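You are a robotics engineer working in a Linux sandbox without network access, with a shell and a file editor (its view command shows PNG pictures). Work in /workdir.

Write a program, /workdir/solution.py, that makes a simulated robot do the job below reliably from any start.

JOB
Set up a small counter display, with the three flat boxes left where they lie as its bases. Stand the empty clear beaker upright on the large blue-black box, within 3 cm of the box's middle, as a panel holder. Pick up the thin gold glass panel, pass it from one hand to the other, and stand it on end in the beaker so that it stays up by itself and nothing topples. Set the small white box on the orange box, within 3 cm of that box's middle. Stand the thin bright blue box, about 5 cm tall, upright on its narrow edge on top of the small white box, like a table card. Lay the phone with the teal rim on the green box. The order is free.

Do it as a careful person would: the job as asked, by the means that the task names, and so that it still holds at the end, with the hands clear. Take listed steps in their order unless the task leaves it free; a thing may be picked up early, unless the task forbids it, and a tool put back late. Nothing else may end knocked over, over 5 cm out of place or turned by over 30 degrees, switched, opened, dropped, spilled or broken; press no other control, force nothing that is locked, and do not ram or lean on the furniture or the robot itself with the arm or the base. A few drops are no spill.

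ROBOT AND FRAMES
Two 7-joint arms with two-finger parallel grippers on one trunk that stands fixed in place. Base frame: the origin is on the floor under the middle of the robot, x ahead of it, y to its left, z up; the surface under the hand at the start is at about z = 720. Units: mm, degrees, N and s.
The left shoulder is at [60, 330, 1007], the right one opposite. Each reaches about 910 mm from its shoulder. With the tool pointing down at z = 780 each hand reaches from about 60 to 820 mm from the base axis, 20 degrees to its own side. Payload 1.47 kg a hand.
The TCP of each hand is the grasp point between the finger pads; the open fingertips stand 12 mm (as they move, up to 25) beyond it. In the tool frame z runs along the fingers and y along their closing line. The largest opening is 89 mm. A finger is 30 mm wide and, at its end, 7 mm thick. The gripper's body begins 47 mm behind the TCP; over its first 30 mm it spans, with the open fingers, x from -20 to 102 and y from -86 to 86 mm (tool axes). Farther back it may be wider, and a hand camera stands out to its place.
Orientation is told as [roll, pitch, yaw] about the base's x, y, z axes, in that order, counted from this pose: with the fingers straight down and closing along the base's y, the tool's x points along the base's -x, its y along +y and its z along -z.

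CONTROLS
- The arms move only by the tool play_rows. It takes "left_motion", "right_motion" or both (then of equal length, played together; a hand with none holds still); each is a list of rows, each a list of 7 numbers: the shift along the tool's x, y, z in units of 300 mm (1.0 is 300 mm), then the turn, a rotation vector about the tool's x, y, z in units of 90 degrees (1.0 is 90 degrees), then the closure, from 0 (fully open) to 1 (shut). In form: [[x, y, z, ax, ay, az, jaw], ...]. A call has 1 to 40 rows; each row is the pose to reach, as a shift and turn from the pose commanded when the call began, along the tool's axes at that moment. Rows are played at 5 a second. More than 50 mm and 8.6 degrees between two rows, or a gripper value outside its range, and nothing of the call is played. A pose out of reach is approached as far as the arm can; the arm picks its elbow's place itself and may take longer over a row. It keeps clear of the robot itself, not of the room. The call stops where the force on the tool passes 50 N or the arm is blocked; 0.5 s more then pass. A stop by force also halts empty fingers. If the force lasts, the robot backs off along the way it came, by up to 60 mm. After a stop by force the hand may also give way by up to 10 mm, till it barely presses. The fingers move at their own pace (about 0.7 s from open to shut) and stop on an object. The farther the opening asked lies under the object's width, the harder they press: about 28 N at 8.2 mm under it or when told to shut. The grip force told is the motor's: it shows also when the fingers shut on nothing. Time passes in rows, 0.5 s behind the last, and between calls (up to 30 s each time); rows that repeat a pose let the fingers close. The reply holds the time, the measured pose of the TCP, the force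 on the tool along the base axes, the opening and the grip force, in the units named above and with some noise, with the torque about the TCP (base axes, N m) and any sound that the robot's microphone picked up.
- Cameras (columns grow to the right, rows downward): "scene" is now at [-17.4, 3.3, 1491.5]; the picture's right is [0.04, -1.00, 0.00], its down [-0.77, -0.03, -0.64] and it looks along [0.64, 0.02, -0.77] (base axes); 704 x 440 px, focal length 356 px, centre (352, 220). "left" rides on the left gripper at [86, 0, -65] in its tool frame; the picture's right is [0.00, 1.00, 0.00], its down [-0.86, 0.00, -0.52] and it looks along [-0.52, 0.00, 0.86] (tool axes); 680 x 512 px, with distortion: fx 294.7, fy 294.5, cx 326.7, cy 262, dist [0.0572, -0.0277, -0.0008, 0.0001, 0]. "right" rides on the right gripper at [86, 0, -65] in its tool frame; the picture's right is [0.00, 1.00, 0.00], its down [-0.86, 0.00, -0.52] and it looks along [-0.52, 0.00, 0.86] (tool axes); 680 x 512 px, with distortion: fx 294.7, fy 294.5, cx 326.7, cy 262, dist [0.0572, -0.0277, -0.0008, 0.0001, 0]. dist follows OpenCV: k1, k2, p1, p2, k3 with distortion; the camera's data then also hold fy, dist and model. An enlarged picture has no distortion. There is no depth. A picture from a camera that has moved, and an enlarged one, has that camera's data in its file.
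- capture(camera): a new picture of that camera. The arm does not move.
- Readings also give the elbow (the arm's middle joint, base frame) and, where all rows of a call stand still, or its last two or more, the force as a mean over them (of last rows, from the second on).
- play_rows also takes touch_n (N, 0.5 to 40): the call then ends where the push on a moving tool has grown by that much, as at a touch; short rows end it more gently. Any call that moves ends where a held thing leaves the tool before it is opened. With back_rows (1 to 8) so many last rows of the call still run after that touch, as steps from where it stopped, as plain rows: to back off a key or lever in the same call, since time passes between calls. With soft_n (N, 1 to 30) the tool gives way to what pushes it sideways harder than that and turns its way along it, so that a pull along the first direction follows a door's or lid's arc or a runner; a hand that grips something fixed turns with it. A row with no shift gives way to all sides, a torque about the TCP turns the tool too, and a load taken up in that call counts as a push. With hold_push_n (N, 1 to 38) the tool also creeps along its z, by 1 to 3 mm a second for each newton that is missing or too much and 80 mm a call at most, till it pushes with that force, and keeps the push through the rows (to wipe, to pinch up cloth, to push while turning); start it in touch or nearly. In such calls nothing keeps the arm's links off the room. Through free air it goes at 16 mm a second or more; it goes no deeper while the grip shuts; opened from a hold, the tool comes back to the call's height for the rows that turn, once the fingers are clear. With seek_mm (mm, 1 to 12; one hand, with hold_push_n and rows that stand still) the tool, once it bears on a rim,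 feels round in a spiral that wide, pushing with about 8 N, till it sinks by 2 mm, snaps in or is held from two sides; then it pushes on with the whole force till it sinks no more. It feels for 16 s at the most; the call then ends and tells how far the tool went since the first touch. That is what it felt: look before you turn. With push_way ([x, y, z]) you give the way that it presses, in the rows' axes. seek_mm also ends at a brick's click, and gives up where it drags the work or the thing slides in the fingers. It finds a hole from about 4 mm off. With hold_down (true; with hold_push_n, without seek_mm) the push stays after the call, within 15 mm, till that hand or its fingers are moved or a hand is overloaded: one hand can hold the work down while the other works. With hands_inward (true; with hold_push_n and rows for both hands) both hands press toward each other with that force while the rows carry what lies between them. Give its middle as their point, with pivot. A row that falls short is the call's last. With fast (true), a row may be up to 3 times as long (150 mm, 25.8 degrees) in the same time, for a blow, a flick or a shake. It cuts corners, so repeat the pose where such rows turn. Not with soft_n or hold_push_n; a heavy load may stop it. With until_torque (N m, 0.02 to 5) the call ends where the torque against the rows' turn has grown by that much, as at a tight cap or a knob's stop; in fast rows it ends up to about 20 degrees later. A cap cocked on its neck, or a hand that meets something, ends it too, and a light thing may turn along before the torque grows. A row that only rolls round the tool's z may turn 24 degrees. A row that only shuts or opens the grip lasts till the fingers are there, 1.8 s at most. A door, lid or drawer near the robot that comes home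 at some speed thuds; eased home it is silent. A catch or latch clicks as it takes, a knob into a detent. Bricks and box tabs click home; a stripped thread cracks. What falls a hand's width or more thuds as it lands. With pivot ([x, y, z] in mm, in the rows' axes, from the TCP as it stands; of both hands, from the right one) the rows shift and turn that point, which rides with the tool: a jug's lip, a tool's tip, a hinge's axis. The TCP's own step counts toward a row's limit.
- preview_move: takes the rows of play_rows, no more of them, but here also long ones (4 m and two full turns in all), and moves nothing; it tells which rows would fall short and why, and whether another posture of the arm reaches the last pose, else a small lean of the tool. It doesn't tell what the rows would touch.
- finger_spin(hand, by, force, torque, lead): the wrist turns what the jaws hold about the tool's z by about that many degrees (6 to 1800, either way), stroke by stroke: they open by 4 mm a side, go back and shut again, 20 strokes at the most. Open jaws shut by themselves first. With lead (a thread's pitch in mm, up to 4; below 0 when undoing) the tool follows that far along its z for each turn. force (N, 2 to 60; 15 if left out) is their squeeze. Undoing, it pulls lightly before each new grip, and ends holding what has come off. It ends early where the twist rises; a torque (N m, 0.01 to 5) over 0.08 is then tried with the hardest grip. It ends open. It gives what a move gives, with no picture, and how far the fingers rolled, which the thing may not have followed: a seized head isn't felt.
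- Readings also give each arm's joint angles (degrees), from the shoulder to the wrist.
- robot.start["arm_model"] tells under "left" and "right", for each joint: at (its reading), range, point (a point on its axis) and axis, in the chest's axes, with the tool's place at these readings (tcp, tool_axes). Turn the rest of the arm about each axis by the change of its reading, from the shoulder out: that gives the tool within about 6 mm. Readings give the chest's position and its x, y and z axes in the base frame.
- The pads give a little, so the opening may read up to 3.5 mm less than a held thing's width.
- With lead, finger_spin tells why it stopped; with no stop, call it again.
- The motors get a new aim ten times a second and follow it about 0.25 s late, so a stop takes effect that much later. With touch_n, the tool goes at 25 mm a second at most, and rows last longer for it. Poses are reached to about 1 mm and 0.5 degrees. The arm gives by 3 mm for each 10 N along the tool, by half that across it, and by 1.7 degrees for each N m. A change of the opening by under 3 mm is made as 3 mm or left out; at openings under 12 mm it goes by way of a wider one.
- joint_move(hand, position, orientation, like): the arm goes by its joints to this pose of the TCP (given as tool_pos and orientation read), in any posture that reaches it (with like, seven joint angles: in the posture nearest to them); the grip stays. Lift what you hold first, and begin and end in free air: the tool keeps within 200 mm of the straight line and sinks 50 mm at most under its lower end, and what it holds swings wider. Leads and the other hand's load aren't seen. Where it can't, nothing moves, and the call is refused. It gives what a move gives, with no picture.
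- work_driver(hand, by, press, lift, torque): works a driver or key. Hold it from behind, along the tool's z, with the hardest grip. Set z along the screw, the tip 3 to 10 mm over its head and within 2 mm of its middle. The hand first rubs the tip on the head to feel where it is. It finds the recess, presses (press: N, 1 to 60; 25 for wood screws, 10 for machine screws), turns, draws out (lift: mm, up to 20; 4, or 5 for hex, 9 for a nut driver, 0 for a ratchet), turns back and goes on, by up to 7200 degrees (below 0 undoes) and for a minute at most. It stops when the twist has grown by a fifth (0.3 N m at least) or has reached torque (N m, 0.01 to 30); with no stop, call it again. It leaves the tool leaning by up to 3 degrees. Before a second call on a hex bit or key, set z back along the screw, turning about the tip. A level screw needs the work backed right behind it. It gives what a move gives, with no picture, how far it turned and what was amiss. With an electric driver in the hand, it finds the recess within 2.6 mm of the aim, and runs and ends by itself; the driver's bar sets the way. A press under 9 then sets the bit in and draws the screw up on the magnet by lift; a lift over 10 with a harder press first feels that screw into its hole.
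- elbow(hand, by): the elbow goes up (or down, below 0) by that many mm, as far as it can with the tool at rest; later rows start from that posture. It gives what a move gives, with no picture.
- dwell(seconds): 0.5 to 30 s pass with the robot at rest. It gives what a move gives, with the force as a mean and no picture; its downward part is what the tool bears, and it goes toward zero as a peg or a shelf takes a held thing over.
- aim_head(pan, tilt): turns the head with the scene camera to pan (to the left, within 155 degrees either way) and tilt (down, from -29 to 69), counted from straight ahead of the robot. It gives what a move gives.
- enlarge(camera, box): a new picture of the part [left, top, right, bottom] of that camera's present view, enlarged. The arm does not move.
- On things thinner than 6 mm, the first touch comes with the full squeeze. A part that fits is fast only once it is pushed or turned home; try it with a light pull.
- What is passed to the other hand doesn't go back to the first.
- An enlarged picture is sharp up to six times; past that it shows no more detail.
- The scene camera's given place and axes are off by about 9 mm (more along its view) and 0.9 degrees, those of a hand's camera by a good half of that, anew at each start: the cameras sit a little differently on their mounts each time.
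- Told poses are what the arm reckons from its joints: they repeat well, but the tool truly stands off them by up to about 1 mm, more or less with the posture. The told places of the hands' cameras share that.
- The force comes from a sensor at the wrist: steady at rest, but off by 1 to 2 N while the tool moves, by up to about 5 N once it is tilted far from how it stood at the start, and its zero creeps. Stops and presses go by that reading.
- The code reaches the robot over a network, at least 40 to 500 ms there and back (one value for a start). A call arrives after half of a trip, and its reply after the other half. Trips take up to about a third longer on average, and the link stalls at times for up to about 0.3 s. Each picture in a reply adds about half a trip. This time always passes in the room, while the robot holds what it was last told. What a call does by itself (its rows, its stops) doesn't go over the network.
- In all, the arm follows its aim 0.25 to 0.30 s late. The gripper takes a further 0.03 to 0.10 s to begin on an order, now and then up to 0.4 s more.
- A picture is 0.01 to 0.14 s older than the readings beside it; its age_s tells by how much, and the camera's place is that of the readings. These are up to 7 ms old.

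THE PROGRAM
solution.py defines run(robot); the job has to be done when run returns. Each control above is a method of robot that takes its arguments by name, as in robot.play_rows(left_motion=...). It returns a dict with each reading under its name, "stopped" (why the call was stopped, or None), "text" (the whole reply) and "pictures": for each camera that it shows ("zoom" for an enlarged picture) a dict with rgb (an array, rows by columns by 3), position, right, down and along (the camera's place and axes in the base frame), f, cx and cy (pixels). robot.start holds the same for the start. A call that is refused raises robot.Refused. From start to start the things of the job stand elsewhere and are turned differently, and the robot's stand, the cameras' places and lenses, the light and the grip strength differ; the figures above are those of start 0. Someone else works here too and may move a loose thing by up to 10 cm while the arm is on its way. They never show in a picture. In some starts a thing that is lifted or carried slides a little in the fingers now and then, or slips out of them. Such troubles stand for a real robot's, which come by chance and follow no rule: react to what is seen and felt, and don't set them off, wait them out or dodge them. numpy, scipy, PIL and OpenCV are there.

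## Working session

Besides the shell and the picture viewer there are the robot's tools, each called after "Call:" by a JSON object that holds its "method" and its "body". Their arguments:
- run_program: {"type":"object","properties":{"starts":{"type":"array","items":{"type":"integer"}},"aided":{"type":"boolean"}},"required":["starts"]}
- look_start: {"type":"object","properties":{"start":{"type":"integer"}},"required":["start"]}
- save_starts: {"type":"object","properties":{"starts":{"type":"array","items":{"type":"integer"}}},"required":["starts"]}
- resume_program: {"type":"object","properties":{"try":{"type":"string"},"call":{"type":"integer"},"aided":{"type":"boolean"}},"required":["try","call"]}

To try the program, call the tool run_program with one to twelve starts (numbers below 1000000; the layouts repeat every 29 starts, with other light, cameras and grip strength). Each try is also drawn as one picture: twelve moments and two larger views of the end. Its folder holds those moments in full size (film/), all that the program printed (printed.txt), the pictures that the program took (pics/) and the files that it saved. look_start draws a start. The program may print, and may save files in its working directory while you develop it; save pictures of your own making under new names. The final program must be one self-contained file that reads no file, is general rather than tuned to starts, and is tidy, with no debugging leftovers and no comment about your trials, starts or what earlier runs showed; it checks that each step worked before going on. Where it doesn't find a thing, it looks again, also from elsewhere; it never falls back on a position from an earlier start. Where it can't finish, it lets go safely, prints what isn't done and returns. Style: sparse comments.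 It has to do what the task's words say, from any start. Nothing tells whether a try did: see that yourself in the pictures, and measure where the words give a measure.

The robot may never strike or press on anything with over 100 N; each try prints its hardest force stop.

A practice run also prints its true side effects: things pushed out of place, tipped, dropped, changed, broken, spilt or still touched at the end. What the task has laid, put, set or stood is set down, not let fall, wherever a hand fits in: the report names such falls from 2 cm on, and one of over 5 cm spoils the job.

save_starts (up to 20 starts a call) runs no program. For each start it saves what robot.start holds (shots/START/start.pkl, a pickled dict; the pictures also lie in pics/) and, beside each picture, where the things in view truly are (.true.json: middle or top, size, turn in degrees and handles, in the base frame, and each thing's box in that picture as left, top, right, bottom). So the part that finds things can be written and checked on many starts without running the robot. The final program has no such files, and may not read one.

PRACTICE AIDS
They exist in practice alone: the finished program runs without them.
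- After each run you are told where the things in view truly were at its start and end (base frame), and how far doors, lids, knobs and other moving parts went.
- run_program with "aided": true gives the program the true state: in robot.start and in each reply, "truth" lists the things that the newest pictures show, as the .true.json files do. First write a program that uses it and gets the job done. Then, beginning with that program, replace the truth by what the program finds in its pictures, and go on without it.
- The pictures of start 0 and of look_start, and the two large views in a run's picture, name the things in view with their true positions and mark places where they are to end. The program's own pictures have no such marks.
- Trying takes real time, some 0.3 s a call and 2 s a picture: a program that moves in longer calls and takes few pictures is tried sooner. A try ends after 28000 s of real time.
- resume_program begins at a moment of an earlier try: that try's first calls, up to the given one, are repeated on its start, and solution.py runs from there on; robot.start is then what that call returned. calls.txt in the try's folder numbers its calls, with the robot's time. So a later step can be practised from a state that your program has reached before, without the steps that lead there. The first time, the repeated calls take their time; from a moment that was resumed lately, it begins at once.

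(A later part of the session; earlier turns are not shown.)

```bash
cd /workdir && cat runs/029_start246/calls.txt | cut -c1-170 | tail -90; cat runs/029_start246/printed.txt | cut -c1-200
```

```text
101 208.2 s capture
102 213.8 s play_rows
103 217.9 s play_rows
104 219.7 s joint_move
105 222.1 s play_rows
106 222.3 s capture
107 226.2 s play_rows
108 226.4 s capture
109 230.3 s play_rows
110 230.5 s capture
111 234.4 s play_rows
112 234.6 s capture
113 240.3 s play_rows
114 244.3 s play_rows
115 245.7 s elbow
116 247.2 s joint_move
117 247.4 s enlarge
118 247.8 s enlarge
119 258.6 s play_rows
120 258.8 s capture
121 260.4 s play_rows
122 262.5 s play_rows
123 265.1 s play_rows
124 266.9 s play_rows
125 270.3 s play_rows
126 271.9 s elbow
127 277.6 s play_rows
128 279.3 s play_rows
129 279.5 s enlarge
130 279.8 s capture
131 280.1 s capture
132 282.2 s play_rows
133 284.7 s play_rows
134 287.2 s play_rows
135 288.9 s play_rows
136 290.5 s play_rows
137 294.4 s play_rows
138 300.1 s play_rows
139 300.3 s capture
140 300.6 s enlarge
141 303.0 s play_rows
142 303.2 s capture
143 303.5 s enlarge
144 306.2 s play_rows
145 309.6 s play_rows
146 311.1 s play_rows
147 312.6 s play_rows
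148 312.8 s capture
149 313.1 s enlarge
150 315.8 s play_rows
151 321.3 s play_rows
152 322.8 s play_rows
153 324.2 s play_rows
154 324.4 s capture
155 324.8 s enlarge
156 327.4 s play_rows
157 334.1 s play_rows
158 336.7 s play_rows
159 342.1 s play_rows
160 349.6 s play_rows
161 355.3 s play_rows
162 357.2 s play_rows
163 358.9 s play_rows
164 359.1 s capture
165 359.5 s enlarge
166 363.3 s play_rows
167 369.0 s play_rows
168 372.9 s play_rows
169 373.1 s capture
170 375.0 s play_rows
171 376.7 s play_rows
172 376.9 s capture
173 379.2 s play_rows
174 380.5 s play_rows
175 382.9 s play_rows
176 384.7 s play_rows
177 390.9 s play_rows
178 391.1 s capture
179 394.0 s play_rows
180 395.8 s play_rows
181 397.9 s play_rows
182 399.6 s play_rows
183 399.8 s capture
184 401.4 s play_rows
185 403.1 s play_rows
186 407.7 s play_rows
187 407.9 s enlarge
188 408.2 s enlarge
189 408.6 s capture
190 408.9 s capture
Setback: the panel slipped out of the right hand
```

```bash
cd /workdir && cat rh.py | cut -c1-200; ls runs/029_start246/ runs/029_start246/pics | tr '\n' ' '; ls runs/030_start246; cat show.py; cat src/z_dev.py | cut -c1-200
```

```text
"""Replay helpers for the new logs."""
import pickle,glob,time,sys
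for f in ('a_geom','b_arm','c_plan','d_view','e_eyes','f_job'): exec(open(f'src/{f}.py').read())
from mosaic import mosaic
cv2.setNumThreads(1)
TRUE = {"screen box": "dark box", "back cover box": "orange box", "battery box": "green box", "wipes box": "white box",
        "blue flux box": "blue box", "teal phone": "phone", "gold glass back": "panel", "clear water beaker": "beaker"}
class FakeRobot:
    def capture(s,**k):
        p=dict(s.e['picture']); p['rgb']=cv2.imdecode(p['rgb'],1); return {'pictures':{'a':p}}
def load(r): return pickle.load(open(r+'/log.pkl','rb'))
def job_at(log,k):
    e=log[k]; f=FakeRobot(); f.start=dict(e['readings']); J=Job(f)
    for n,(p,s) in e['things'].items(): J.things[n]=Thing(n,p.copy(),s)
    for n,m in e['mounts'].items(): J.eyes.mounts[n][:]=m
    for s,(n,ih) in e['loads'].items(): J.arms[s].load=J.things[n]; J.arms[s].in_hand=ih
    return J
def view(J,e):
    J.readings.update(e['readings']); J.robot.e=e; v=J.eyes.look(e['camera']); v.entry=e; return v
def truth(e): return {TRUE.get(t['name'],t['name']):t for t in e['truth'] or []}
def survey_views(J,log): return [view(J,e) for e in log if e['tag'].startswith('survey') and (e['camera']!='scene' or e['box'])]
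def draw(view,sightings,scale=1):
    im=np.clip(view.rgb,0,255).astype(np.uint8)[...,::-1].copy(); m=view.clear()<.5; im[m]//=2; im[m,0]+=60
    im=cv2.resize(im,None,fx=scale,fy=scale,interpolation=cv2.INTER_CUBIC)
    for s in sightings:
        if s.view is not view: continue
        px=view.project(apply(s.thing.pose,s.points))[0]
        for p,q,w,v in zip(px,s.targets,s.weights,s.visible):
            cv2.circle(im,tuple(np.round((p+.5)*scale-.5).astype(int)),1,(255,0,255) if v else (255,255,0),-1)
            if w>.3: cv2.circle(im,tuple(np.round((q+.5)*scale-.5).astype(int)),1,(0,0,255),-1)
    return im
def sight(J,v,t,r=3): return draw(v,[Sighting(v,t,r,J.eyes.unblocked(v,t))] if v.shows(t.solid()) else [])
runs/029_start246/: calls.txt film film.png pics printed.txt solution.py  runs/029_start246/pics: 000_left.json 000_left.png 000_right.json 000_right.png 000_scene.json 000_scene.png 008_left.json 008_left.png 011_left.json 011_left.png 013_left.json 013_left.png 016_left.json 016_left.png 022_right.json 022_right.png 025_right.json 025_right.png 027_right.json 027_right.png 030_right.json 030_right.png 036_scene.json 036_scene.png 037_zoom.json 037_zoom.png 038_zoom.json 038_zoom.png 042_left.json 042_left.png 050_left.json 050_left.png 069_left.json 069_left.png 072_left.json 072_left.png 077_left.json 077_left.png 083_left.json 083_left.png 086_left.json 086_left.png 089_left.json 089_left.png 094_left.json 094_left.png 100_left.json 100_left.png 104_right.json 104_right.png 113_zoom.json 113_zoom.png 114_zoom.json 114_zoom.png 115_left.json 115_left.png 117_right.json 117_right.png 119_left.json 119_left.png 121_left.json 121_left.png 124_left.json 124_left.png 126_left.json 126_left.png 132_right.json 132_right.png 134_right.json 134_right.png 137_right.json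 137_right.png 139_right.json 139_right.png 145_zoom.json 145_zoom.png 146_zoom.json 146_zoom.png 149_right.json 149_right.png 159_zoom.json 159_zoom.png 160_left.json 160_left.png 161_right.json 161_right.png 170_left.json 170_left.png 171_zoom.json 171_zoom.png 173_left.json 173_left.png 174_zoom.json 174_zoom.png 180_left.json 180_left.png 181_zoom.json 181_zoom.png 186_left.json 186_left.png 187_zoom.json 187_zoom.png 198_left.json 198_left.png 199_zoom.json 199_zoom.png 203_right.json 203_right.png 207_right.json 207_right.png 213_right.json 213_right.png 219_right.json 219_right.png 223_zoom.json 223_zoom.png 224_zoom.json 224_zoom.png 225_left.json 225_left.png 226_right.json 226_right.png calls.txt
dbg.txt
film
film.png
log.pkl
pics
printed.txt
solution.py
import pickle,sys,cv2
from mosaic import mosaic
log=pickle.load(open(sys.argv[1]+'/log.pkl','rb'))
if len(sys.argv)==2: print([(k,e['camera'][0],e['tag']) for k,e in enumerate(log)])
else:
    ims=[]
    for k in sys.argv[2:]:
        e=log[int(k)]; im=cv2.imdecode(e['picture']['rgb'],1)[...,::-1].copy(); cv2.putText(im,f"{k} {e['camera']} {e['tag']}",(5,18),0,.6,(255,0,255),2); ims.append(im)
    mosaic(ims,3 if len(ims)>4 else 2,'v/m.png',0.72 if len(ims)>4 else 1)


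# ================================================================ development logging only
import pickle, time, traceback
DBG = open('dbg.txt', 'w')
LOG = []
JOB = []
def print(*a):
    DBG.write((f"[{JOB[0].readings['t']:.0f}] " if JOB else '') + ' '.join(map(str, a)) + '\n'); DBG.flush()
TRUE = {"screen box": "dark box", "back cover box": "orange box", "battery box": "green box", "wipes box": "white box",
        "blue flux box": "blue box", "teal phone": "phone", "gold glass back": "panel", "clear water beaker": "beaker"}
TRUTH = {}
STACK = []
def note_truth(truth):
    for t in truth or []:
        key = (t.get("centre"), t.get("yaw"), t.get("tilt"))
        name = TRUE.get(t["name"], t["name"])
        if name in TRUTH and TRUTH[name] != key and (np.abs(np.subtract(TRUTH[name][0], key[0])).max() > 1.5 or TRUTH[name][1:] != key[1:]):
            print("      truth", name, key, t.get("foot_top_z"))
        TRUTH[name] = key
def show(thing):
    tilt = np.degrees(np.arccos(min(abs(thing.pose[2, 2]), 1)))
    out = f"{thing.name} {thing.centre.round(1).tolist()} yaw {heading(thing.pose[:3, 0]):.0f} tilt {tilt:.0f}"
    return out + (f" ERR {(thing.centre - TRUTH[thing.name][0]).round(1).tolist()}" if thing.name in TRUTH else "")
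def state(arm):
    span, roll, bend = arm.posture(arm.pose)
    return (f"{arm.side} {arm.read('tool_pos')} {arm.read('orientation')} gap {arm.gap} grip {arm.read('gripper_force')} F {arm.read('contact_force')} "
            f"span {span:.0f} J {np.round(arm.read('joint angles')).astype(int).tolist()} {(arm.readings['stopped'] or '')[:70]}")
class Spy:
    def __init__(self, robot):
        self.robot, self.start, self.Refused, self.count = robot, robot.start, robot.Refused, 0
    def __getattr__(self, name):
        def call(**k):
            self.count += 1
            reply = getattr(self.robot, name)(**k)
            if name in ("capture", "enlarge"):
                picture = dict(list(reply["pictures"].values())[0]); picture["rgb"] = cv2.imencode(".png", picture["rgb"])[1]
                job = JOB[0]
                LOG.append(dict(camera=k["camera"], tag="/".join(STACK), picture=picture, truth=reply.get("truth"), box=k.get("box"), call=self.count,
                                readings={k: v for k, v in job.readings.items() if k not in ("pictures", "text", "truth")},
                                things={n: (t.pose.copy(), t.size.copy()) for n, t in job.things.items()},
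                                mounts={n: m.copy() for n, m in job.eyes.mounts.items()},
                                loads={s: (a.load.name, a.in_hand) for s, a in job.arms.items() if a.load}))
                note_truth(reply.get("truth"))
            elif name != "play_rows":
                print("   ", name, k.get("hand", ""), reply.get("stopped") or "")
            for line in (reply.get("text") or "").splitlines():
                if "sound" in line.lower() or "heard" in line.lower(): print("    SOUND", line[:150])
            return reply
        return call
def traced(cls, name, before=None, after=None):
    inner = getattr(cls, name)
    def outer(self, *a, **k):
        STACK.append(name); t0 = time.process_time()
        if before and before(self, *a, **k) != '' or name in ('survey', 'review', 'sweep'): print(" " * len(STACK) + f"> {name} (call {JOB[0].robot.count} pic {len(LOG)})", before(self, *a, **k))
        try:
            result = inner(self, *a, **k)
            if after: print(" " * len(STACK) + f"< {name}", after(self, result, *a, **k), f"cpu {time.process_time() - t0:.1f}" * (time.process_time() - t0 > 1.5))
            return result
        except Trouble as trouble:
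            if not hasattr(trouble, "told"):
                trouble.told = True
                for arm in JOB[0].arms.values(): print("    !!", state(arm))
            raise
        finally:
            STACK.pop()
    setattr(cls, name, outer)
for _n in ("survey", "review", "sweep", "give_up"): traced(Job, _n, lambda s, *a: "", lambda s, r, *a: s.unseen)
for _n in ("set_down", "pass_panel", "stand_panel"): traced(Job, _n, lambda s, arm: arm.load.name + " " + arm.side)
traced(Job, "pick_up", lambda s, t, arm, g: f"{t.name} {arm.side} own {g.cost:.1f} lean {np.degrees(np.arccos(-g.pose[2, 2])):.0f}")
traced(Job, "plan", None, lambda s, r, t: f"{t.name} cost {r[0]:.1f} {r[1].side if r[1] else None}")
traced(Job, "find_top", lambda s, t: show(t) + f" z {t.pose[:3, 2].round(2)}", lambda s, r, t: f"z {t.pose[:3, 2].round(2)}")
traced(Job, "way_out", None, lambda s, r, t: f"{t.name} {r and (r[0].side, r[1], (r[2][-1] @ inverse(r[2][0]) @ t.pose)[:3, 3].round(), apart(r[2][0], r[2][-1]))}")
traced(Arm, "rise", lambda s, *a: state(s) if "make_room" in STACK else "")
traced(Job, "make_room")
traced(Job, "gauge", None, lambda s, r, arm: f"widest {s.widest % PITCH:.1f}")
traced(Job, "lower", None, lambda s, r, arm, goal: f"{r} above goal {arm.pose[2, 3] - goal[2, 3]:.1f}")
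traced(Job, "aim_panel", None, lambda s, r, arm: f"seat {r[:3, 3].round(1)}")
traced(Job, "let_go", lambda s, arm, pose: show(arm.load))
traced(Job, "travel", None, lambda s, r, arm, goal: state(arm))
traced(Arm, "feel", None, lambda s, r, *a: f"{r} {state(s)}")
traced(Arm, "set_opening", None, lambda s, r, *a: f"{s.side} {s.opening:.0f} gap {s.gap} grip {s.read('gripper_force')} F {s.read('contact_force')}")
traced(Eyes, "take_stock", None, lambda s, r, v: "\n      ".join([str(r)] + [show(t) for t in s.things.values()] + [str({k: m.round(1).tolist() for k, m in s.mounts.items()})]))
traced(Eyes, "track", None, lambda s, r, t, v: f"{r} {show(t)} share {getattr(s, 'share', None)}")
traced(Eyes, "seek", None, lambda s, r, n, v: f"{r} {show(s.things[n]) if n in s.things else n}")
traced(Eyes, "refit", None, lambda s, r, arm, v: f"{show(arm.load)} share {getattr(s, 'share', None)} in hand {arm.in_hand[:3, 3].round(1)} {Rotation.from_matrix(arm.in_hand[:3, :3]).as_euler('xyz', d
_fit = Eyes.fit
def fit(self, things, *a, **k):
    share = _fit(self, things, *a, **k)
    self.share = (getattr(self, "share", []) if STACK[-1:] != ["refit"] else [])[-3:] + [round(float(share), 2)]
    return share
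Eyes.fit = fit
def run(robot):
    job = Job(Spy(robot)); JOB[:] = [job]
    note_truth(robot.start.get("truth"))
    try:
        dev_run(job)
    except Exception:
        print(traceback.format_exc())
    finally:
        print("END", job.robot.count, "calls")
        pickle.dump(LOG, open("log.pkl", "wb"))
def dev_run(job):
    job.run()
```

```bash
cd /workdir && cat src/a_geom.py | cut -c1-200
```

```text
"""Sets up the counter display: beaker with panel, white box with blue card, phone."""
from itertools import product, takewhile

import cv2
import numpy as np
from scipy.spatial.distance import cdist
from scipy.spatial.transform import Rotation

TABLE = 720.0
OPEN, SQUEEZE = 88.7, 9.0
SIZES = {
    "dark box": (100, 190, 35), "orange box": (95, 180, 25), "green box": (85, 120, 22),
    "white box": (42, 46, 26), "blue box": (15, 62, 50), "phone": (71, 148, 8),
    "panel": (71, 149, 2), "beaker": (80, 80, 115), "stand": (74, 74, 0),
}
CORNER_RADIUS = {"phone": 9, "panel": 9, "beaker": 40, "stand": 37}
BEAKER_PROFILE = ((0.965, -55), (1, 57.5))
BEAKER_FACETS = 14
MOUTH, SEAT = 37.0, 27.0  # the beaker's inner radius at the rim; the height at which its taper bears the panel
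BASES = ("dark box", "orange box", "green box")
ROUND, GLASS = ("beaker", "stand"), ("beaker", "panel")
GOALS = {"beaker": "dark box", "phone": "green box", "white box": "orange box", "blue box": "white box", "panel": "beaker"}


class Trouble(Exception):
    """A step did not go as planned."""


# ---------------------------------------------------------------- geometry

UP = np.array([0.0, 0.0, 1.0])
inverse = np.linalg.inv


def norm(v):
    return np.linalg.norm(v, axis=-1)


def unit(v):
    return v / np.maximum(norm(v), 1e-9)[..., None]


def dot(a, b):
    return np.sum(a * b, axis=-1)


def across(v, axis):
    return v - axis * dot(v, axis)[..., None]


def shift(x=0.0, y=0.0, z=0.0):
    T = np.eye(4)
    T[:3, 3] = x, y, z
    return T


def turn(x=0.0, y=0.0, z=0.0):
    T = np.eye(4)
    T[:3, :3] = cv2.Rodrigues(np.radians([x, y, z]))[0]
    return T


def about(point, T):
    return shift(*point) @ T @ shift(*np.negative(point))


def frame(position, z, x):
    z = unit(np.asarray(z, float))
    x = unit(across(np.asarray(x, float), z))
    T = np.tile(np.eye(4), (*z.shape[:-1], 1, 1))
    T[..., :3, :] = np.stack([x, np.cross(z, x), z, position], -1)
    return T


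def apply(T, points):
    return points @ np.swapaxes(T[..., :3, :3], -1, -2) + T[..., None, :3, 3]


def apart(A, B):
    """Distance and angle between two poses."""
    cosine = (np.sum(A[:3, :3] * B[:3, :3]) - 1) / 2
    return norm(A[:3, 3] - B[:3, 3]), np.degrees(np.arccos(np.clip(cosine, -1, 1)))


def blend(A, B, t):
    rotvec = Rotation.from_matrix(A[:3, :3].T @ B[:3, :3]).as_rotvec(degrees=True)
    return shift(*(t * (B[:3, 3] - A[:3, 3]))) @ A @ turn(*(t * rotvec))


def heading(v):
    return np.degrees(np.arctan2(v[1], v[0]))


def block(x, y, z, step=np.inf):
    """Points on the surface of a box given by its three ranges."""
    axes = [np.linspace(a, b, max(int(np.ceil(abs(b - a) / step)), 1) + 1) for a, b in (x, y, z)]
    points = np.array(list(product(*axes)))
    return points[((points == points.min(0)) | (points == points.max(0))).any(1)]


DOWN = turn(y=180)


class Thing:
    def __init__(self, name, pose, size=None):
        self.name, self.pose = name, pose
        self.size = np.array(SIZES[name] if size is None else size, float)
        half, radius = self.size / 2, CORNER_RADIUS.get(name, 0)
        arc = np.linspace(0, np.pi / 2, 1 + radius // 3)
        quarter = half[:2] - radius + radius * np.c_[np.cos(arc), np.sin(arc)]
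        ring = np.unique(np.vstack([quarter * sign for sign in product((1, -1), repeat=2)]).round(6), axis=0)
        profile = BEAKER_PROFILE if name == "beaker" else ((1, -half[2]), (1, half[2]))
        self.corners = np.vstack([np.c_[ring * scale, np.full(len(ring), z)] for scale, z in profile])
        self.skin = self.corners if name in ROUND else block(*zip(-half, half), step=25)

    @property
    def centre(self):
        return self.pose[:3, 3]

    @property
    def height(self):
        return np.abs(self.pose[2, :3]) @ self.size

    @property
    def top(self):
        return self.centre[2] + self.height / 2

    @property
    def foot(self):
        return self.centre[2] - self.height / 2

    @property
    def upright(self):
        return abs(self.pose[2, 2]) > 0.97

    @property
    def on_end(self):
        return abs(self.pose[2, 1]) > 0.8

    def drop_level(self):
        """Takes it to rest on the table, on the face that is lowest."""
        k = np.argmax(abs(self.pose[2, :3]))
        axis = self.pose[:3, k] * np.sign(self.pose[2, k])
        self.pose = about(self.centre, turn(*np.degrees(np.arccos(min(axis[2], 1))) * unit(np.cross(axis, UP)))) @ self.pose
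        self.pose = shift(z=TABLE - self.foot) @ self.pose

    def solid(self):
        return apply(self.pose, self.corners)

    def visible_corners(self):
        """Of the white box only the top stands out from what is around it."""
        return self.corners[np.argsort(self.solid()[:, 2])[4:]] if self.name == "white box" else self.corners

    def offset_from(self, other):
        return norm(self.centre[:2] - other.centre[:2])


def seated(beaker, yaw, end=1):
    """The pose of the panel that stands in the beaker with this end up."""
    return shift(*beaker.centre[:2], beaker.foot + SEAT + SIZES["panel"][1] / 2) @ turn(z=yaw) @ turn(x=90 * end)
```

```bash
cd /workdir && cat src/b_arm.py | cut -c1-200
```

```text
# ---------------------------------------------------------------- arms

def tip_length(gap):
    """How far the fingertips stand beyond the TCP; the linkage carries them forward as it shuts."""
    return np.sqrt(55.0 ** 2 - (gap / 2 - 9) ** 2) - 30.0


def finger_points(gap):
    tip, y = tip_length(gap), gap / 2
    one = np.vstack([block((-15, 15), (y, y + 7), (tip - 14, tip), 10),
                     block((-15, 15), (y, y + 14), (tip - 50, tip - 18), 16)])
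    return np.vstack([one, one * [1, -1, 1]])


def link_points(gap):
    return np.array([[x, y, z] for x in (-15, 15) for y, z in
                     zip(np.linspace(gap / 2 + 20, 53 + 0.38 * gap, 4), np.linspace(-34, -62, 4))])


def body_points(gap):
    wrist = [[48 * np.cos(a), 48 * np.sin(a), z] for a in np.arange(10) * np.pi / 5 for z in (-130, -170, -210)]
    return np.vstack([link_points(gap), link_points(gap) * [1, -1, 1], wrist,
                      block((-26, 26), (-50, 50), (-100, -47), 20),
                      block((-55, -35), (-15, 15), (-120, -72), 30),
                      block((70, 104), (-15, 15), (-85, -47), 20)])


UNDERSIDE = 66 * unit(np.array([(x, y, -1.0) for x, y in product((-1.2, 0, 1.2), repeat=2)]))


class Arm:
    UPPER, FORE, OFFSET, TOOL = 297.7, 351.2, 76.0, 247.0
    SPAN, ROLL = 634.0, 162.0

    def __init__(self, robot, readings, side):
        self.robot, self.readings, self.side = robot, readings, side
        self.sign = 1 if side == "left" else -1
        self.shoulder = np.add(readings["chest position"], readings["arm_model"][side]["point"][0])
        self.opening = OPEN
        self.load = self.in_hand = None

    def read(self, name):
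        return self.readings[f"{self.side}_{name}"]

    @property
    def pose(self):
        T = shift(*self.read("tool_pos"))
        T[:3, :3] = Rotation.from_euler("xyz", self.read("orientation"), degrees=True).as_matrix()
        return T @ DOWN

    @property
    def gap(self):
        return self.read("finger_gap")

    def holds(self):
        return self.gap > self.opening + 1.5 and self.read("gripper_force") > 5

    def solids(self):
        """The hand as convex parts, for masking it in pictures."""
        finger = finger_points(self.gap)
        finger = finger[finger[:, 1] > 0]
        link = np.vstack([link_points(self.gap), block((-15, 15), (self.gap / 2, 45), (-48, -62))])
        parts = [part * [1, side, 1] for part in (finger, link) for side in (1, -1)]
        return [apply(self.pose, part) for part in (*parts, block((-26, 26), (-50, 50), (-250, -47)))]

    def wrist(self, position, z):
        """Shoulder-to-wrist span, direction of the wrist offset and wrist bend, with the elbow up."""
        back = self.shoulder - position + self.TOOL * z
        inward = unit(across(back, z))
        span = norm(back - self.OFFSET * inward)
        for _ in range(3):
            line = self.OFFSET * inward - back
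            length = np.clip(norm(line), 100, self.UPPER + self.FORE - 1)
            line = unit(line)
            slope = np.arccos((length ** 2 + self.FORE ** 2 - self.UPPER ** 2) / (2 * length * self.FORE))
            slope = (slope + np.radians(12.7))[..., None]
            fore = line * np.cos(slope) - unit(across(UP, line)) * np.sin(slope)
            inward = -unit(across(fore, z))
        bend = np.degrees(np.arctan2(norm(np.cross(fore, z)), dot(fore, z)))
        return span, inward, np.where(dot(inward, back) < 0, -bend, bend)

    def posture(self, T):
        span, inward, bend = self.wrist(T[..., :3, 3], T[..., :3, 2])
        roll = self.sign * np.degrees(np.arctan2(-dot(inward, T[..., :3, 1]), -dot(inward, T[..., :3, 0])))
        return span, roll, bend

    def strain(self, T):
        """Cost of holding these poses; infinite where the arm cannot."""
        span, roll, bend = self.posture(T)
        centre = T[..., :2, 3] - self.TOOL * T[..., :2, 2]
        from_trunk = np.minimum(norm(centre), norm(centre - self.shoulder[:2] * (1, -1)) - 10)
        cost = np.maximum(span - 610, 0) / 12 + np.maximum(abs(roll) - 135, 0) / 15
        cost += np.maximum(40 - bend, 0) / 10 + np.maximum(300 - from_trunk, 0) / 10
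        possible = (span < self.SPAN) & (span > 230) & (abs(roll) < self.ROLL) & (bend > 20) & (from_trunk > 250)
        return np.where(possible, cost, np.inf)

    def outline(self, poses, gap):
        """Points on the hand, the wrist and the forearm at these poses."""
        position, z = poses[:, :3, 3], poses[:, :3, 2]
        centre = position - self.TOOL * z
        wrist = centre + self.OFFSET * self.wrist(position, z)[1]
        fore = unit(self.shoulder + [0, 0, 120] - wrist)
        joints = np.stack([centre] + [wrist + d * fore for d in (0, 50, 100, 150, 200)], 1)
        links = (joints[:, :, None] + UNDERSIDE).reshape(len(poses), -1, 3)
        return np.concatenate([apply(poses, body_points(gap)), links], 1)

    def pulled_in(self, positions, z):
        for _ in range(40):
            excess = self.wrist(positions, z)[0] - self.SPAN + 0.5
            if excess.max() < 0.4:
                break
            positions = positions + np.maximum(excess, 0)[..., None] * unit(across(self.shoulder - positions, UP))
        return positions

    def route(self, goal, height, bow):
        """Three legs of poses: up to the height, across in a bow and down to the goal, the wrist rolling the way it can."""
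        start = self.pose
        first, last = self.posture(start)[1], self.posture(goal)[1]
        first += 360 * np.round((self.read("joint angles")[6] - first) / 360)
        a, b = start[:3, 3], goal[:3, 3]
        high_a, high_b = (np.array([p[0], p[1], max(p[2], height)]) for p in (a, b))
        legs = []
        for p, q, t0, t1 in ((a, high_a, 0, 0), (high_a, high_b, 0, 1), (high_b, b, 1, 1)):
            count = norm(q - p) * (1 + abs(bow)) / 20 + (t1 - t0) * (abs(last - first) + apart(start, goal)[1]) / 15
            s = np.linspace(0, 1, int(np.ceil(count)) + 1)[:, None]
            t = t0 + s * (t1 - t0)
            z = unit(start[:3, 2] * (1 - t) + goal[:3, 2] * t - 3 * abs(bow) * np.sin(np.pi * t) * UP)
            positions = self.pulled_in(p + s * (q - p) + bow * np.sin(np.pi * s) * np.cross(UP, q - p), z)
            roll, x = np.radians(-self.sign * (first + t * (last - first))), -self.wrist(positions, z)[1]
            legs.append(frame(positions, z, x * np.cos(roll) + np.cross(z, x) * np.sin(roll)))
        return legs

    def note(self, reply):
        self.readings.update(reply)
        if self.load:
            self.load.pose = self.pose @ self.in_hand

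    def call(self, poses, **options):
        base, rows = inverse(self.pose), []
        for T in poses:
            step = base @ T
            rotvec = Rotation.from_matrix(step[:3, :3]).as_rotvec(degrees=True)
            rows.append([*(step[:3, 3] / 300).tolist(), *(rotvec / 90).tolist(), float(1 - self.opening / OPEN)])
        self.note(self.robot.play_rows(**{f"{self.side}_motion": rows}, **options))
        if self.load and not self.holds():
            raise Trouble(f"the {self.load.name} slipped out of the {self.side} hand")
        return self.readings["stopped"]

    def follow(self, path, pace=1.0, **options):
        """Plays the path with eased ends. Returns why it was stopped, or None."""
        path = [self.pose] + list(path)
        steps = [max(d / 44, a / 7.5, 1e-6) / pace for d, a in (apart(A, B) for A, B in zip(path, path[1:]))]
        marks = np.concatenate([[0], np.cumsum(steps)])
        rows = np.arange(int(np.ceil(marks[-1])) + (0 if options else 2))
        speed = np.minimum(np.minimum(rows, rows[::-1]) + 1, 1 if options else 3)
        poses = []
        for mark in np.cumsum(speed) / speed.sum() * marks[-1]:
            k = min(np.searchsorted(marks, mark) - 1, len(steps) - 1)
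            poses.append(blend(path[k], path[k + 1], (mark - marks[k]) / steps[k]))
        count = next((k for k, T in enumerate(poses[:40]) if apart(self.pose, T)[1] > 168), min(len(poses), 40))
        stopped = self.call(poses[:count], **options)
        distance, angle = apart(self.pose, poses[count - 1])
        if stopped or distance > (12 if poses[count:] else 5.5) or angle > 4:
            return stopped or "it fell short"
        return self.follow(poses[count - 1:], pace, **options) if poses[count:] else None

    def move(self, path, pace=1.0):
        stopped = self.follow(path, pace)
        if stopped:
            raise Trouble(f"the {self.side} arm stopped: {stopped}")

    def feel(self, path, step, force=4.0):
        """Moves along the path in short rows; tells whether something was touched."""
        stopped = self.follow(path, step / 44, touch_n=force)
        if stopped and "as much as was asked" not in stopped:
            raise Trouble(f"the {self.side} arm stopped: {stopped}")
        return bool(stopped)

    def rise(self, by, pace=0.6):
        z = self.pose[:3, 2]
        goal = shift(*self.pulled_in(self.pose[:3, 3] + by * UP, z) - self.pose[:3, 3]) @ self.pose
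        self.move([goal], pace)

    def set_opening(self, opening, rows=1):
        """Drives the fingers to an opening, over several rows for a gentle pace."""
        stages = np.linspace(self.gap, min(opening, OPEN), rows + 1)[1:]
        self.opening = stages[-1]
        motion = [[0.0] * 6 + [float(np.clip(1 - gap / OPEN, 0, 1))] for gap in [*stages, stages[-1]]]
        self.note(self.robot.play_rows(**{f"{self.side}_motion": motion}))

    def raise_elbow(self):
        position, z = self.pose[:3, 3], self.pose[:3, 2]
        line = unit(position - self.TOOL * z + self.OFFSET * self.wrist(position, z)[1] - self.shoulder)
        if unit(across(self.read("elbow") - self.shoulder, line)) @ unit(across(UP, line)) < np.cos(np.radians(30)):
            self.note(self.robot.elbow(hand=self.side, by=200))

    def twist(self):
        """How far the shoulder's joints are wound against each other; in the end it runs the first into its limit."""
        return abs(self.read("joint angles")[0] + self.sign * heading(self.pose[:3, 3] - self.shoulder))

    def unwind(self):
        if self.twist() < 20:
            return
        joints = self.read("joint angles")
        like = [-self.sign * heading(self.pose[:3, 3] - self.shoulder), 0, 0, joints[3], 0, joints[5], self.posture(self.pose)[1]]
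        try:
            self.note(self.robot.joint_move(hand=self.side, position=self.read("tool_pos"),
                                            orientation=self.read("orientation"), like=[float(a) for a in like]))
        except self.robot.Refused:
            self.raise_elbow()
```

```bash
cd /workdir && cat src/c_plan.py | cut -c1-200
```

```text
# ---------------------------------------------------------------- free space and grasps

CELL, CORNER, GRID = 4.0, np.array([100.0, -800.0]), (250, 400)
MAP_X, MAP_Y = np.indices(GRID) * CELL + CORNER[:, None, None]
HOVER = 70.0
GRIP_DEPTH = {"phone": 10, "white box": 22, "blue box": 36, "beaker": 40, "panel": 21}
LEANS = (0, 10, -10, 20, -20, 30, -30, 38, -38, 46, -46)
TOPPLED_SLIDES = {"blue box": (0, -12, 12), "white box": (0, -6, 6), "beaker": (-45, 45)}


def cells(points):
    index = np.clip(np.round((points[..., :2] - CORNER) / CELL).astype(int), 0, np.subtract(GRID, 1))
    return index[..., 0], index[..., 1]


def disc(radius):
    return cv2.getStructuringElement(cv2.MORPH_ELLIPSE, (2 * int(radius) + 1,) * 2)


def footprint(thing, margin=0):
    mask = np.zeros(GRID, np.uint8)
    outline = np.stack(cells(thing.solid())[::-1], 1).astype(np.int32)
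    cv2.fillConvexPoly(mask, cv2.convexHull(outline), 1)
    return cv2.dilate(mask, disc(margin / CELL)) > 0


def drag_lengths(name, free, goal):
    """Gives a function that tells how far a flat thing has to be dragged over free cells, from a pose to a goal cell."""
    shapes = [footprint(Thing(name, shift(*CORNER + 25 * CELL) @ turn(z=yaw)))[:51, :51] for yaw in range(0, 180, 15)]
    fits = np.dstack([cv2.erode(free.astype(np.uint8), shape.astype(np.uint8)) for shape in shapes])
    reached, lengths = fits * goal[..., None], np.zeros(fits.shape)
    for step in range(200):
        turned = (np.roll(reached, 1, 2) | np.roll(reached, -1, 2)) * (step % 3 == 0)
        reached = (cv2.dilate(reached, disc(1)) | turned.astype(np.uint8)) & fits
        lengths += CELL * (1 - reached)
    return lambda pose: lengths[cells(pose[:3, 3])][round(heading(pose[:3, 0]) / 15) % len(shapes)]


class Heights:
    """A height map of obstacles that tells how far sets of points keep from them."""
    RADII = (0, 4, 8, 12, 20, 32)

    def __init__(self, heights):
        self.maps = [cv2.dilate(heights.astype(np.float32), disc(r / CELL)) for r in self.RADII]

    def clearance(self, world):
        index, z = cells(world), world[..., 2]
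        best = np.clip(z - self.maps[0][index], -20, 40)
        for radius, heights in zip(self.RADII[1:], self.maps[1:]):
            best = np.minimum(best, np.hypot(radius - 2, np.maximum(z - heights[index], 0)))
        return best.min(-1)


class Space:
    """Known things are hard obstacles; the clutter map errs on the tall side, so it only costs."""

    def __init__(self, things, clutter):
        heights = np.zeros(GRID)
        for thing in things:
            standing_panel = thing.name == "panel" and not thing.upright
            heights = np.maximum(heights, footprint(thing, 20 * standing_panel) * (thing.top + 10 * standing_panel))
        self.known, self.clutter = Heights(heights), Heights(clutter)

    def cost(self, points):
        known, clutter = self.known.clearance(points), self.clutter.clearance(points)
        cost = (np.maximum(24 - known, 0) / 7) ** 2 + (np.maximum(12 - clutter, 0) / 8) ** 2
        return np.where(known > 3, cost, np.inf)

    def hand_cost(self, arm, poses, gap, floor=TABLE):
        body, fingers = arm.outline(poses, gap), apply(poses, finger_points(gap))
        low = body[..., 2].min(-1) - min(floor, TABLE + SIZES["dark box"][2])
        cost = self.cost(np.concatenate([body, fingers], 1)) + (np.maximum(20 - low, 0) / 5) ** 2
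        return np.where((low > 8) & (fingers[..., 2].min(-1) > floor - 2), cost, np.inf)


class Grasp:
    def __init__(self, pose, in_hand, width, cost, on_floor):
        self.pose, self.in_hand, self.width, self.cost, self.on_floor = pose, in_hand, width, cost, on_floor
        self.opening = min(width + 34, OPEN)


def closing_lines(thing):
    """Directions across which a thing fits the jaws, each with its width."""
    if thing.name in ROUND and thing.upright:
        return [(turn(z=a)[:3, 0], thing.size[0]) for a in range(0, 360, 15)]
    level = np.argsort(abs(thing.pose[2, :3]))[:2]
    if thing.name == "blue box" and thing.upright:
        level = [0]
    return [(sign * thing.pose[:3, k], thing.size[k]) for k in level for sign in (1, -1) if 5 < thing.size[k] <= 80]


def touches_palm(thing, in_hand):
    x, y, z = apply(in_hand, thing.skin).T
    return np.any((z < -41) & (abs(y) < 55) & ((abs(x) < 30) | (abs(x - 87) < 24)))


def slides(thing):
    """How far from its middle a thing may be gripped, each with its cost."""
    if thing.name in TOPPLED_SLIDES:
        return [(slide, 0) for slide in ((0,) if thing.upright else TOPPLED_SLIDES[thing.name])]
    if thing.name == "panel":
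        return [(0, 0)] if thing.on_end else [(-42, 0), (42, 0), (-50, 0.5), (50, 0.5), (-57, 1.5), (57, 1.5)]
    return [(slide, (slide / 14) ** 2) for slide in (0, -12, 12, -24, 24, -36, 36, -46, 46)]


def grasps(thing, floor):
    """Grips from above, slid along the thing and leaning. A twisted one first turns it into line."""
    pad = np.array(list(product(np.arange(-15, 15.1), np.arange(-36, 0.1))))
    axis = np.argmax(abs(thing.pose[2, :3]))
    upward, half = thing.pose[:3, axis] * np.sign(thing.pose[2, axis]), thing.size[axis] / 2
    twists = (0,) if thing.name in ROUND else (0, -4, 4, -8, 8) + (-14, 14) * (thing.name == "phone")
    skews = (0, -3, 3, -6, 6) if thing.name == "panel" else (0,)
    rolling, found = thing.name in ROUND and not thing.upright, []
    depths = [(GRIP_DEPTH[thing.name], 0)] + [(11, 6)] * (thing.name == "blue box")
    for (line, width), (grip_depth, depth_cost), lean in product(closing_lines(thing), depths, LEANS):
        sine, cosine = np.sin(np.radians(lean)), np.cos(np.radians(lean))
        lowest = floor + 15 * abs(sine)
        tip = max(thing.centre[2] + (-8 if rolling else half - grip_depth * cosine), lowest)
        along, depth = pad[:, 0] * cosine + pad[:, 1] * sine, pad[:, 1] * cosine - pad[:, 0] * sine
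        touching = abs(tip - depth - thing.centre[2]) < half + 0.5
        if not touching.any():
            continue
        reach_in = shift(-along[touching].mean(), 0, thing.centre[2] - tip) @ turn(y=lean) @ shift(z=-tip_length(width))
        for (slide, slide_cost), skew in product(slides(thing), skews):
            contact = frame(thing.centre, -upward, np.cross(line, -upward)) @ shift(slide)
            in_hand = inverse(contact @ turn(x=skew) @ reach_in) @ thing.pose
            if not touches_palm(thing, in_hand):
                cost = slide_cost + depth_cost + (lean / 22) ** 2 + (skew / 3) ** 2
                found += [Grasp(contact @ turn(z=twist) @ turn(x=skew) @ reach_in, in_hand, width,
                                cost + (twist / 3.5) ** 2, tip == lowest) for twist in twists]
    return found


def presses(thing, gap):
    """Poses, in the thing's frame, in which the fingertips bear on its top, and their costs."""
    poses, costs = [], []
    for slide, yaw, lean in product((0, -35, 35) if thing.name == "panel" else (0,), range(0, 360, 30), (0, -25, 25)):
        spot = shift(*(thing.centre + slide * thing.pose[:3, 1])[:2], thing.top + 15 * np.sin(np.radians(abs(lean))))
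        poses.append(inverse(thing.pose) @ spot @ turn(z=yaw) @ turn(y=180 + lean) @ shift(z=-tip_length(gap)))
        costs.append(abs(slide) / 20 + abs(lean) / 12)
    return np.array(poses), np.array(costs)


def reach_cost(arm, poses, rise=HOVER):
    return np.where(poses[:, 2, 2] < -0.55, arm.strain(poses) + arm.strain(shift(z=rise) @ poses) / 2, np.inf)


def cheapest(costs, count):
    return [k for k in np.argsort(costs)[:count] if np.isfinite(costs[k])]


def by_cost(options):
    return min(options, key=lambda option: option[0])


def settle(costs, extra):
    """The lowest of the costs and its row, once extra(rows) is added; that is worked out only as far as needed."""
    best, order = (np.inf, 0), cheapest(costs, 300)
    for rows in (order[k:k + 12] for k in range(0, len(order), 12)):
        if costs[rows[0]] < best[0]:
            best = by_cost([best, *zip(costs[rows] + extra(rows), rows)])
    return best


def rank_grasps(arm, candidates, space, floor):
    """The grasps that this arm can make, as (cost, grasp), cheapest first."""
    ranked = []
    for opening in {g.opening for g in candidates}:
        group = [g for g in candidates if g.opening == opening]
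        poses = np.array([g.pose for g in group])
        costs = np.array([g.cost for g in group]) + reach_cost(arm, poses)
        rows = cheapest(costs, 900)
        if rows:
            ranked += zip(costs[rows] + space.hand_cost(arm, poses[rows], opening, floor), [group[k] for k in rows])
    return sorted((pair for pair in ranked if np.isfinite(pair[0])), key=lambda pair: pair[0])


class Spots:
    """Poses in which a thing may be set down, with their costs."""

    def __init__(self, thing, poses, costs, space, floor):
        self.space, self.floor = space, floor
        self.poses = np.array(poses)
        self.costs = costs + space.cost(apply(self.poses, thing.skin) + 30 * UP * (thing.name == "panel"))

    def best(self, arm, in_hand, width):
        """The cost and the thing's pose for the best spot, held like this."""
        tools = self.poses @ inverse(in_hand)
        cost, row = settle(self.costs + reach_cost(arm, tools),
                           lambda rows: self.space.hand_cost(arm, tools[rows], min(width + 20, OPEN), self.floor))
        return cost, self.poses[row]


# Poses in which the right hand may offer the panel, its free end toward the left hand.
OFFERS = np.array([shift(x, y, z) @ turn(z=yaw) @ turn(x=rise) for x, y, z, yaw, rise in
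                   product((420, 480, 540), range(-150, 151, 75), (880, 930, 980, 1030), (-20, 0, 20), (0, 15, 30, 45))])
MIRROR = np.diag([1.0, -1, 1, 1])


def held_end(in_hand):
    return np.sign((inverse(in_hand) @ [0, 0, 5, 1])[1])


def sees_face(in_hand):
    """Whether the hand's camera stands far enough off the held panel's plane to measure it."""
    return abs(inverse(in_hand)[2] @ (86, 0, -65, 1)) > 35


def hands_apart(A, B):
    hand = np.vstack([finger_points(OPEN), body_points(OPEN)])
    return cdist(apply(A, hand), apply(B, hand)).min()
```

```bash
cd /workdir && cat src/d_view.py | cut -c1-200
```

```text
# ---------------------------------------------------------------- pictures

WOOD = np.array([198, 175, 115], np.float32)


def ramp(x, a, b):
    return np.clip((x - a) / (b - a), 0, 1)


def band(x, a, b, soft):
    return ramp(x, a - soft, a) * ramp(x, b + soft, b)


def dimmed_wood(r, b, g):
    """Clear glass shows as wood that is darker than the wood around it."""
    wood = LOOKS["wood"](r, b, g)
    total, weight = (cv2.blur(cv2.blur(image, (111, 111)), (111, 111)) for image in (wood * (r + g), wood))
    return 0.4 * (1 - wood) * ramp(g, -1, -0.7) + wood * ramp(total / (weight + 1e-3) - r - g, -0.04, 0.12)


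# How much a pixel looks like a thing, from log(red / green), log(blue / green) and log(green / wood's green).
LOOKS = {
    "wood": lambda r, b, g: band(r, 0.03, 0.22, 0.04) * band(b, -0.7, -0.24, 0.08) * ramp(g, -1.0, -0.7),
    "dark box": lambda r, b, g: ramp(g, -0.3, -0.7) * band(b, -0.2, 0.4, 0.15) * band(r, -0.25, 0.12, 0.1),
    "orange box": lambda r, b, g: ramp(r, 0.22, 0.36) * ramp(b + 0.8 * r, 0.1, -0.1),
    "green box": lambda r, b, g: ramp(r, -0.05, -0.25) * ramp(b - 0.5 * r, 0.05, -0.08),
    "blue box": lambda r, b, g: ramp(b, 0.3, 0.7) * ramp(r, -0.6, -0.35),
    "white box": lambda r, b, g: band(b, -0.06, 0.14, 0.16) * band(r, -0.08, 0.08, 0.08) * ramp(g, -0.5, -0.15),
    "teal": lambda r, b, g: ramp(r, -0.08, -0.22) * band(b - 0.2 * r, -0.2, 0.1, 0.1),
    "phone": lambda r, b, g: np.maximum(ramp(g, -0.2, -0.7) * ramp(b, -0.35, -0.2), LOOKS["teal"](r, b, g)),
    "panel": lambda r, b, g: band(b, -0.29, -0.15, 0.1) * band(r, 0.05, 0.17, 0.04) * ramp(g, -0.9, -0.6),
    "beaker": dimmed_wood,
}


def sample(image, pixels):
    pixels = pixels.astype(np.float32)
    return cv2.remap(image, pixels[..., 0], pixels[..., 1], cv2.INTER_LINEAR)


class View:
    """A picture, white-balanced on the wood. The mount, shared per camera, corrects its told place."""

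    def __init__(self, picture, mount, hands, things):
        self.told, self.mount = frame(picture["position"], picture["along"], picture["right"]), mount
        self.K = np.array([[picture["f"], 0, picture["cx"] - 0.5],
                           [0, picture.get("fy", picture["f"]), picture["cy"] - 0.5], [0, 0, 1]])
        rgb, valid = picture["rgb"].astype(np.float32), np.ones(picture["rgb"].shape[:2], np.float32)
        if picture.get("dist") is not None:
            rgb, valid = (cv2.undistort(image, self.K, np.array(picture["dist"], float)) for image in (rgb, valid))
        self.rgb, self.valid = cv2.GaussianBlur(rgb, (0, 0), 0.6) + 3, valid > 0.99
        r, b, g = self.tones()
        wood = (r > 0) & (r < 0.3) & (b < -0.25) & (b > -0.8) & (g > -1) & ~self.cover(things)
        if wood.mean() > 0.03:
            self.rgb *= WOOD / np.median(self.rgb[wood], 0)
        self.hands, self.looks = hands, {}

    def tones(self):
        red, green, blue = cv2.split(np.log(self.rgb))
        return red - green, blue - green, green - np.log(WOOD[1])

    def look(self, name):
        if name not in self.looks:
            printed = self.look("white box") / 2 if name in BASES else 0
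            self.looks[name] = np.maximum(LOOKS[name](*self.tones()), printed).astype(np.float32)
        return self.looks[name]

    @property
    def pose(self):
        return self.told @ shift(*self.mount[:3]) @ turn(*self.mount[3:])

    def project(self, points):
        local = apply(inverse(self.pose), points) @ self.K.T
        return local[..., :2] / np.maximum(local[..., 2:], 5), local[..., 2]

    def shows(self, points):
        pixels, depth = self.project(points)
        return depth.min() > 15 and (pixels.max(0) > 0).all() and (pixels.min(0) < self.valid.shape[::-1]).all()

    def cover(self, solids, margin=0):
        """The pixels that these convex solids cover."""
        mask = np.zeros(self.valid.shape, np.uint8)
        for points in solids:
            pixels, depth = self.project(points)
            if depth.max() > 10:
                outline = cv2.convexHull(np.round(pixels[depth > 10].clip(-2e4, 2e4)).astype(np.int32))
                cv2.fillConvexPoly(mask, outline, 1)
                if margin:
                    cv2.polylines(mask, [outline], True, 1, 2 * margin)
        return mask > 0

    def clear(self, solids=()):
        return (self.valid & ~self.cover(self.hands, 6) & ~self.cover(solids, 2)).astype(np.float32)

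    def shows_wood(self, thing):
        """Whether bare table is seen where the thing should hide it."""
        inside = cv2.erode(self.cover([apply(thing.pose, thing.visible_corners())]).astype(np.float32), disc(8)) * self.clear()
        return np.sum(inside * self.look("wood")) > 0.06 * (inside.sum() + 200)

    def shows_print(self, thing, end):
        """Whether the face at this end of the thing's z bears a line of print."""
        x, y = np.meshgrid(np.arange(-4, 4, 0.5), np.arange(6 - thing.size[1] / 2, thing.size[1] / 2 - 6, 0.5))
        face = sample(self.rgb, self.project(apply(thing.pose, np.dstack([x, y, 0 * x + end * thing.size[2] / 2])))[0])
        ink = face[..., :2].mean(2) / face.max(2).mean()
        return np.std(cv2.blur(ink, (5, 3)) - cv2.blur(ink, (5, 15))) > 0.012

    def on_plane(self, image, z):
        """The image as it falls on the map's cells at a height."""
        H = self.K @ inverse(self.pose)[:3] @ [[0, CELL, CORNER[0]], [CELL, 0, CORNER[1]], [0, 0, z], [0, 0, 1]]
        ahead = H[2, 0] * np.arange(GRID[1]) + H[2, 1] * np.arange(GRID[0])[:, None] + H[2, 2] > 20
        return cv2.warpPerspective(image, H, GRID[::-1], flags=cv2.INTER_LINEAR | cv2.WARP_INVERSE_MAP) * ahead


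class Sighting:
    """Where a thing's outline is found in a view, within a radius (mm) of where it is expected."""
    INNER, OUTER = np.s_[:, 2:-14], np.s_[:, 14:-2]

    def __init__(self, view, thing, radius, clear):
        self.view, self.thing = view, thing
        self.points, self.normals = self.outline()
        pixels, depth = view.project(apply(thing.pose, self.points))
        zoom = view.K[0, 0] / depth.mean()
        pitch = 0.5 * max(1, zoom * (1.1 if thing.name == "beaker" else 0.6))
        count = int(max(radius * zoom / pitch, 8))
        steps = np.arange(-count - 8, count + 9) * pitch
        strip = pixels[:, None] + steps[:, None] * self.normals[:, None]
        contrast, response, visible = (self.glass_edges if thing.name == "beaker" else self.edges)(strip)
        clear = sample(clear, strip) > 0.99
        visible, steps = visible & clear[self.INNER] & clear[self.OUTER], steps[8:-8]
        best = np.argmax(response * visible * (1 - 0.5 * (steps / steps[-1]) ** 2), 1)
        rows = np.arange(len(best))
        near = np.clip(best[:, None] + np.arange(-3, 4), 0, len(steps) - 1)
        peak = contrast[rows[:, None], near] ** 4 + 1e-9
        self.targets = pixels + (np.sum(steps[near] * peak, 1) / peak.sum(1))[:, None] * self.normals
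        self.visible, self.tolerance = visible[:, count], 1 + 0.8 * zoom
        self.weights = ramp((response * visible)[rows, best], 3, 10) * self.visible

    def outline(self):
        """Evenly spread points of the thing on its silhouette, with their outward normals in the picture."""
        corners = self.thing.visible_corners()
        pixels = self.view.project(apply(self.thing.pose, corners))[0]
        ring = cv2.convexHull(pixels.astype(np.float32), returnPoints=False).ravel()
        sides = pixels[np.roll(ring, -1)] - pixels[ring]
        marks = np.concatenate([[0], np.cumsum(norm(sides))])
        at = np.linspace(0, marks[-1], int(np.clip(marks[-1] / 4, 24, 120)), endpoint=False) + 1e-3
        k = np.clip(np.searchsorted(marks, at) - 1, 0, len(ring) - 1)
        t = ((at - marks[k]) / (marks[k + 1] - marks[k]))[:, None]
        return corners[ring[k]] * (1 - t) + corners[np.roll(ring, -1)[k]] * t, unit(sides[k][:, ::-1] * [1, -1])

    def edges(self, strip):
        colour = sample(self.view.rgb, strip) * ([1.4, 0.4, 0.4] if self.thing.name == "phone" else 1)
        contrast = norm(cv2.blur(colour[:, 10:-6] - colour[:, 6:-10], (1, 3)))
        like = cv2.blur(sample(self.view.look(self.thing.name), strip), (5, 3))
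        return contrast, contrast * np.maximum(0.15 + like[self.INNER] - like[self.OUTER], 0), True

    def glass_edges(self, strip):
        """Glass darkens the wood behind it and hazes the dark box; its foot has no sharp edge."""
        red = sample(self.view.rgb, strip)[..., 0]
        wood, dark = (cv2.erode(sample(self.view.look(name), strip), np.ones((1, 11)))[:, 8:-8] > level
                      for name, level in (("wood", 0.2), ("dark box", 0.6)))
        step = np.clip(red[:, 10:-6] - red[:, 6:-10], -25, 25) * (1.0 * wood - 1.5 * dark)
        contrast = 1.2 * np.maximum(cv2.blur(step, (1, 7)), 0)
        return contrast, contrast, (wood | dark) & (self.points[:, 2:] > BEAKER_PROFILE[0][1] + 1)

    def misfit(self):
        return dot(self.view.project(apply(self.thing.pose, self.points))[0] - self.targets, self.normals)

    def matched(self):
        """How many points of the outline lie on an edge of the right colour."""
        matched = self.weights * (abs(self.misfit()) < self.tolerance)
        if self.thing.name != "phone":
            return matched.sum()
        rim = sample(self.view.look("teal"), self.targets[:, None] - np.arange(4)[:, None] * self.normals[:, None])
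        return matched.sum() * (0.3 + 0.7 * ramp(matched @ rim.max(1) / (matched.sum() + 1), 0.03, 0.25))

    def slopes(self):
        """How the misfit grows as the thing (base axes) and the camera (own axes) shift and turn."""
        pose, world = self.view.pose, apply(self.thing.pose, self.points)
        local = apply(inverse(pose), world)
        slope = np.c_[self.normals, -dot(self.normals, local[:, :2]) / local[:, 2]] * self.view.K[0, 0] / local[:, 2:]
        outer = slope @ pose[:3, :3].T
        twist = np.cross(world - self.thing.centre, outer)
        if self.thing.name in ROUND:
            twist = across(twist, self.thing.pose[:3, 2])
        return np.c_[outer, np.radians(twist)], -np.c_[slope, np.radians(np.cross(local, slope))]


# Rows are the ways in which a thing may differ from its expected pose, each by its likely amount.
FREE = 10 * np.eye(6)
SLIDING, LEVEL = FREE[[0, 1, 5]], FREE[[0, 1, 2, 5]]
MOUNT_ERROR = np.array([6, 6, 8, 0.7, 0.7, 0.7])


def adjust(sightings, things, freedom, moved, mounts, scale):
    """Moves the things, within their freedom, and the mounts so that the outlines meet their targets."""
    count = len(freedom)
    stiffness = np.concatenate([np.ones(len(moved))] + [MOUNT_ERROR ** -2] * len(mounts))
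    for _ in range(4):
        H, pull = np.diag(stiffness), -stiffness * np.concatenate([moved, *mounts])
        for s in sightings:
            misfit, (of_thing, of_camera) = s.misfit(), s.slopes()
            J = np.hstack([of_thing @ freedom.T * (thing is s.thing) for thing in things] +
                          [of_camera * (mount is s.view.mount) for mount in mounts])
            weights = s.weights / (1 + (misfit / scale / s.tolerance) ** 2) / s.tolerance ** 2
            H, pull = H + J.T * weights @ J, pull - J.T * weights @ misfit
        step = np.linalg.solve(H, pull)
        moved += step[:len(moved)]
        for thing, v in zip(things, step[:len(moved)].reshape(-1, count) @ freedom):
            thing.pose = shift(*v[:3]) @ about(thing.centre, turn(*v[3:])) @ thing.pose
        for mount, v in zip(mounts, step[len(moved):].reshape(-1, 6)):
            mount += v
```

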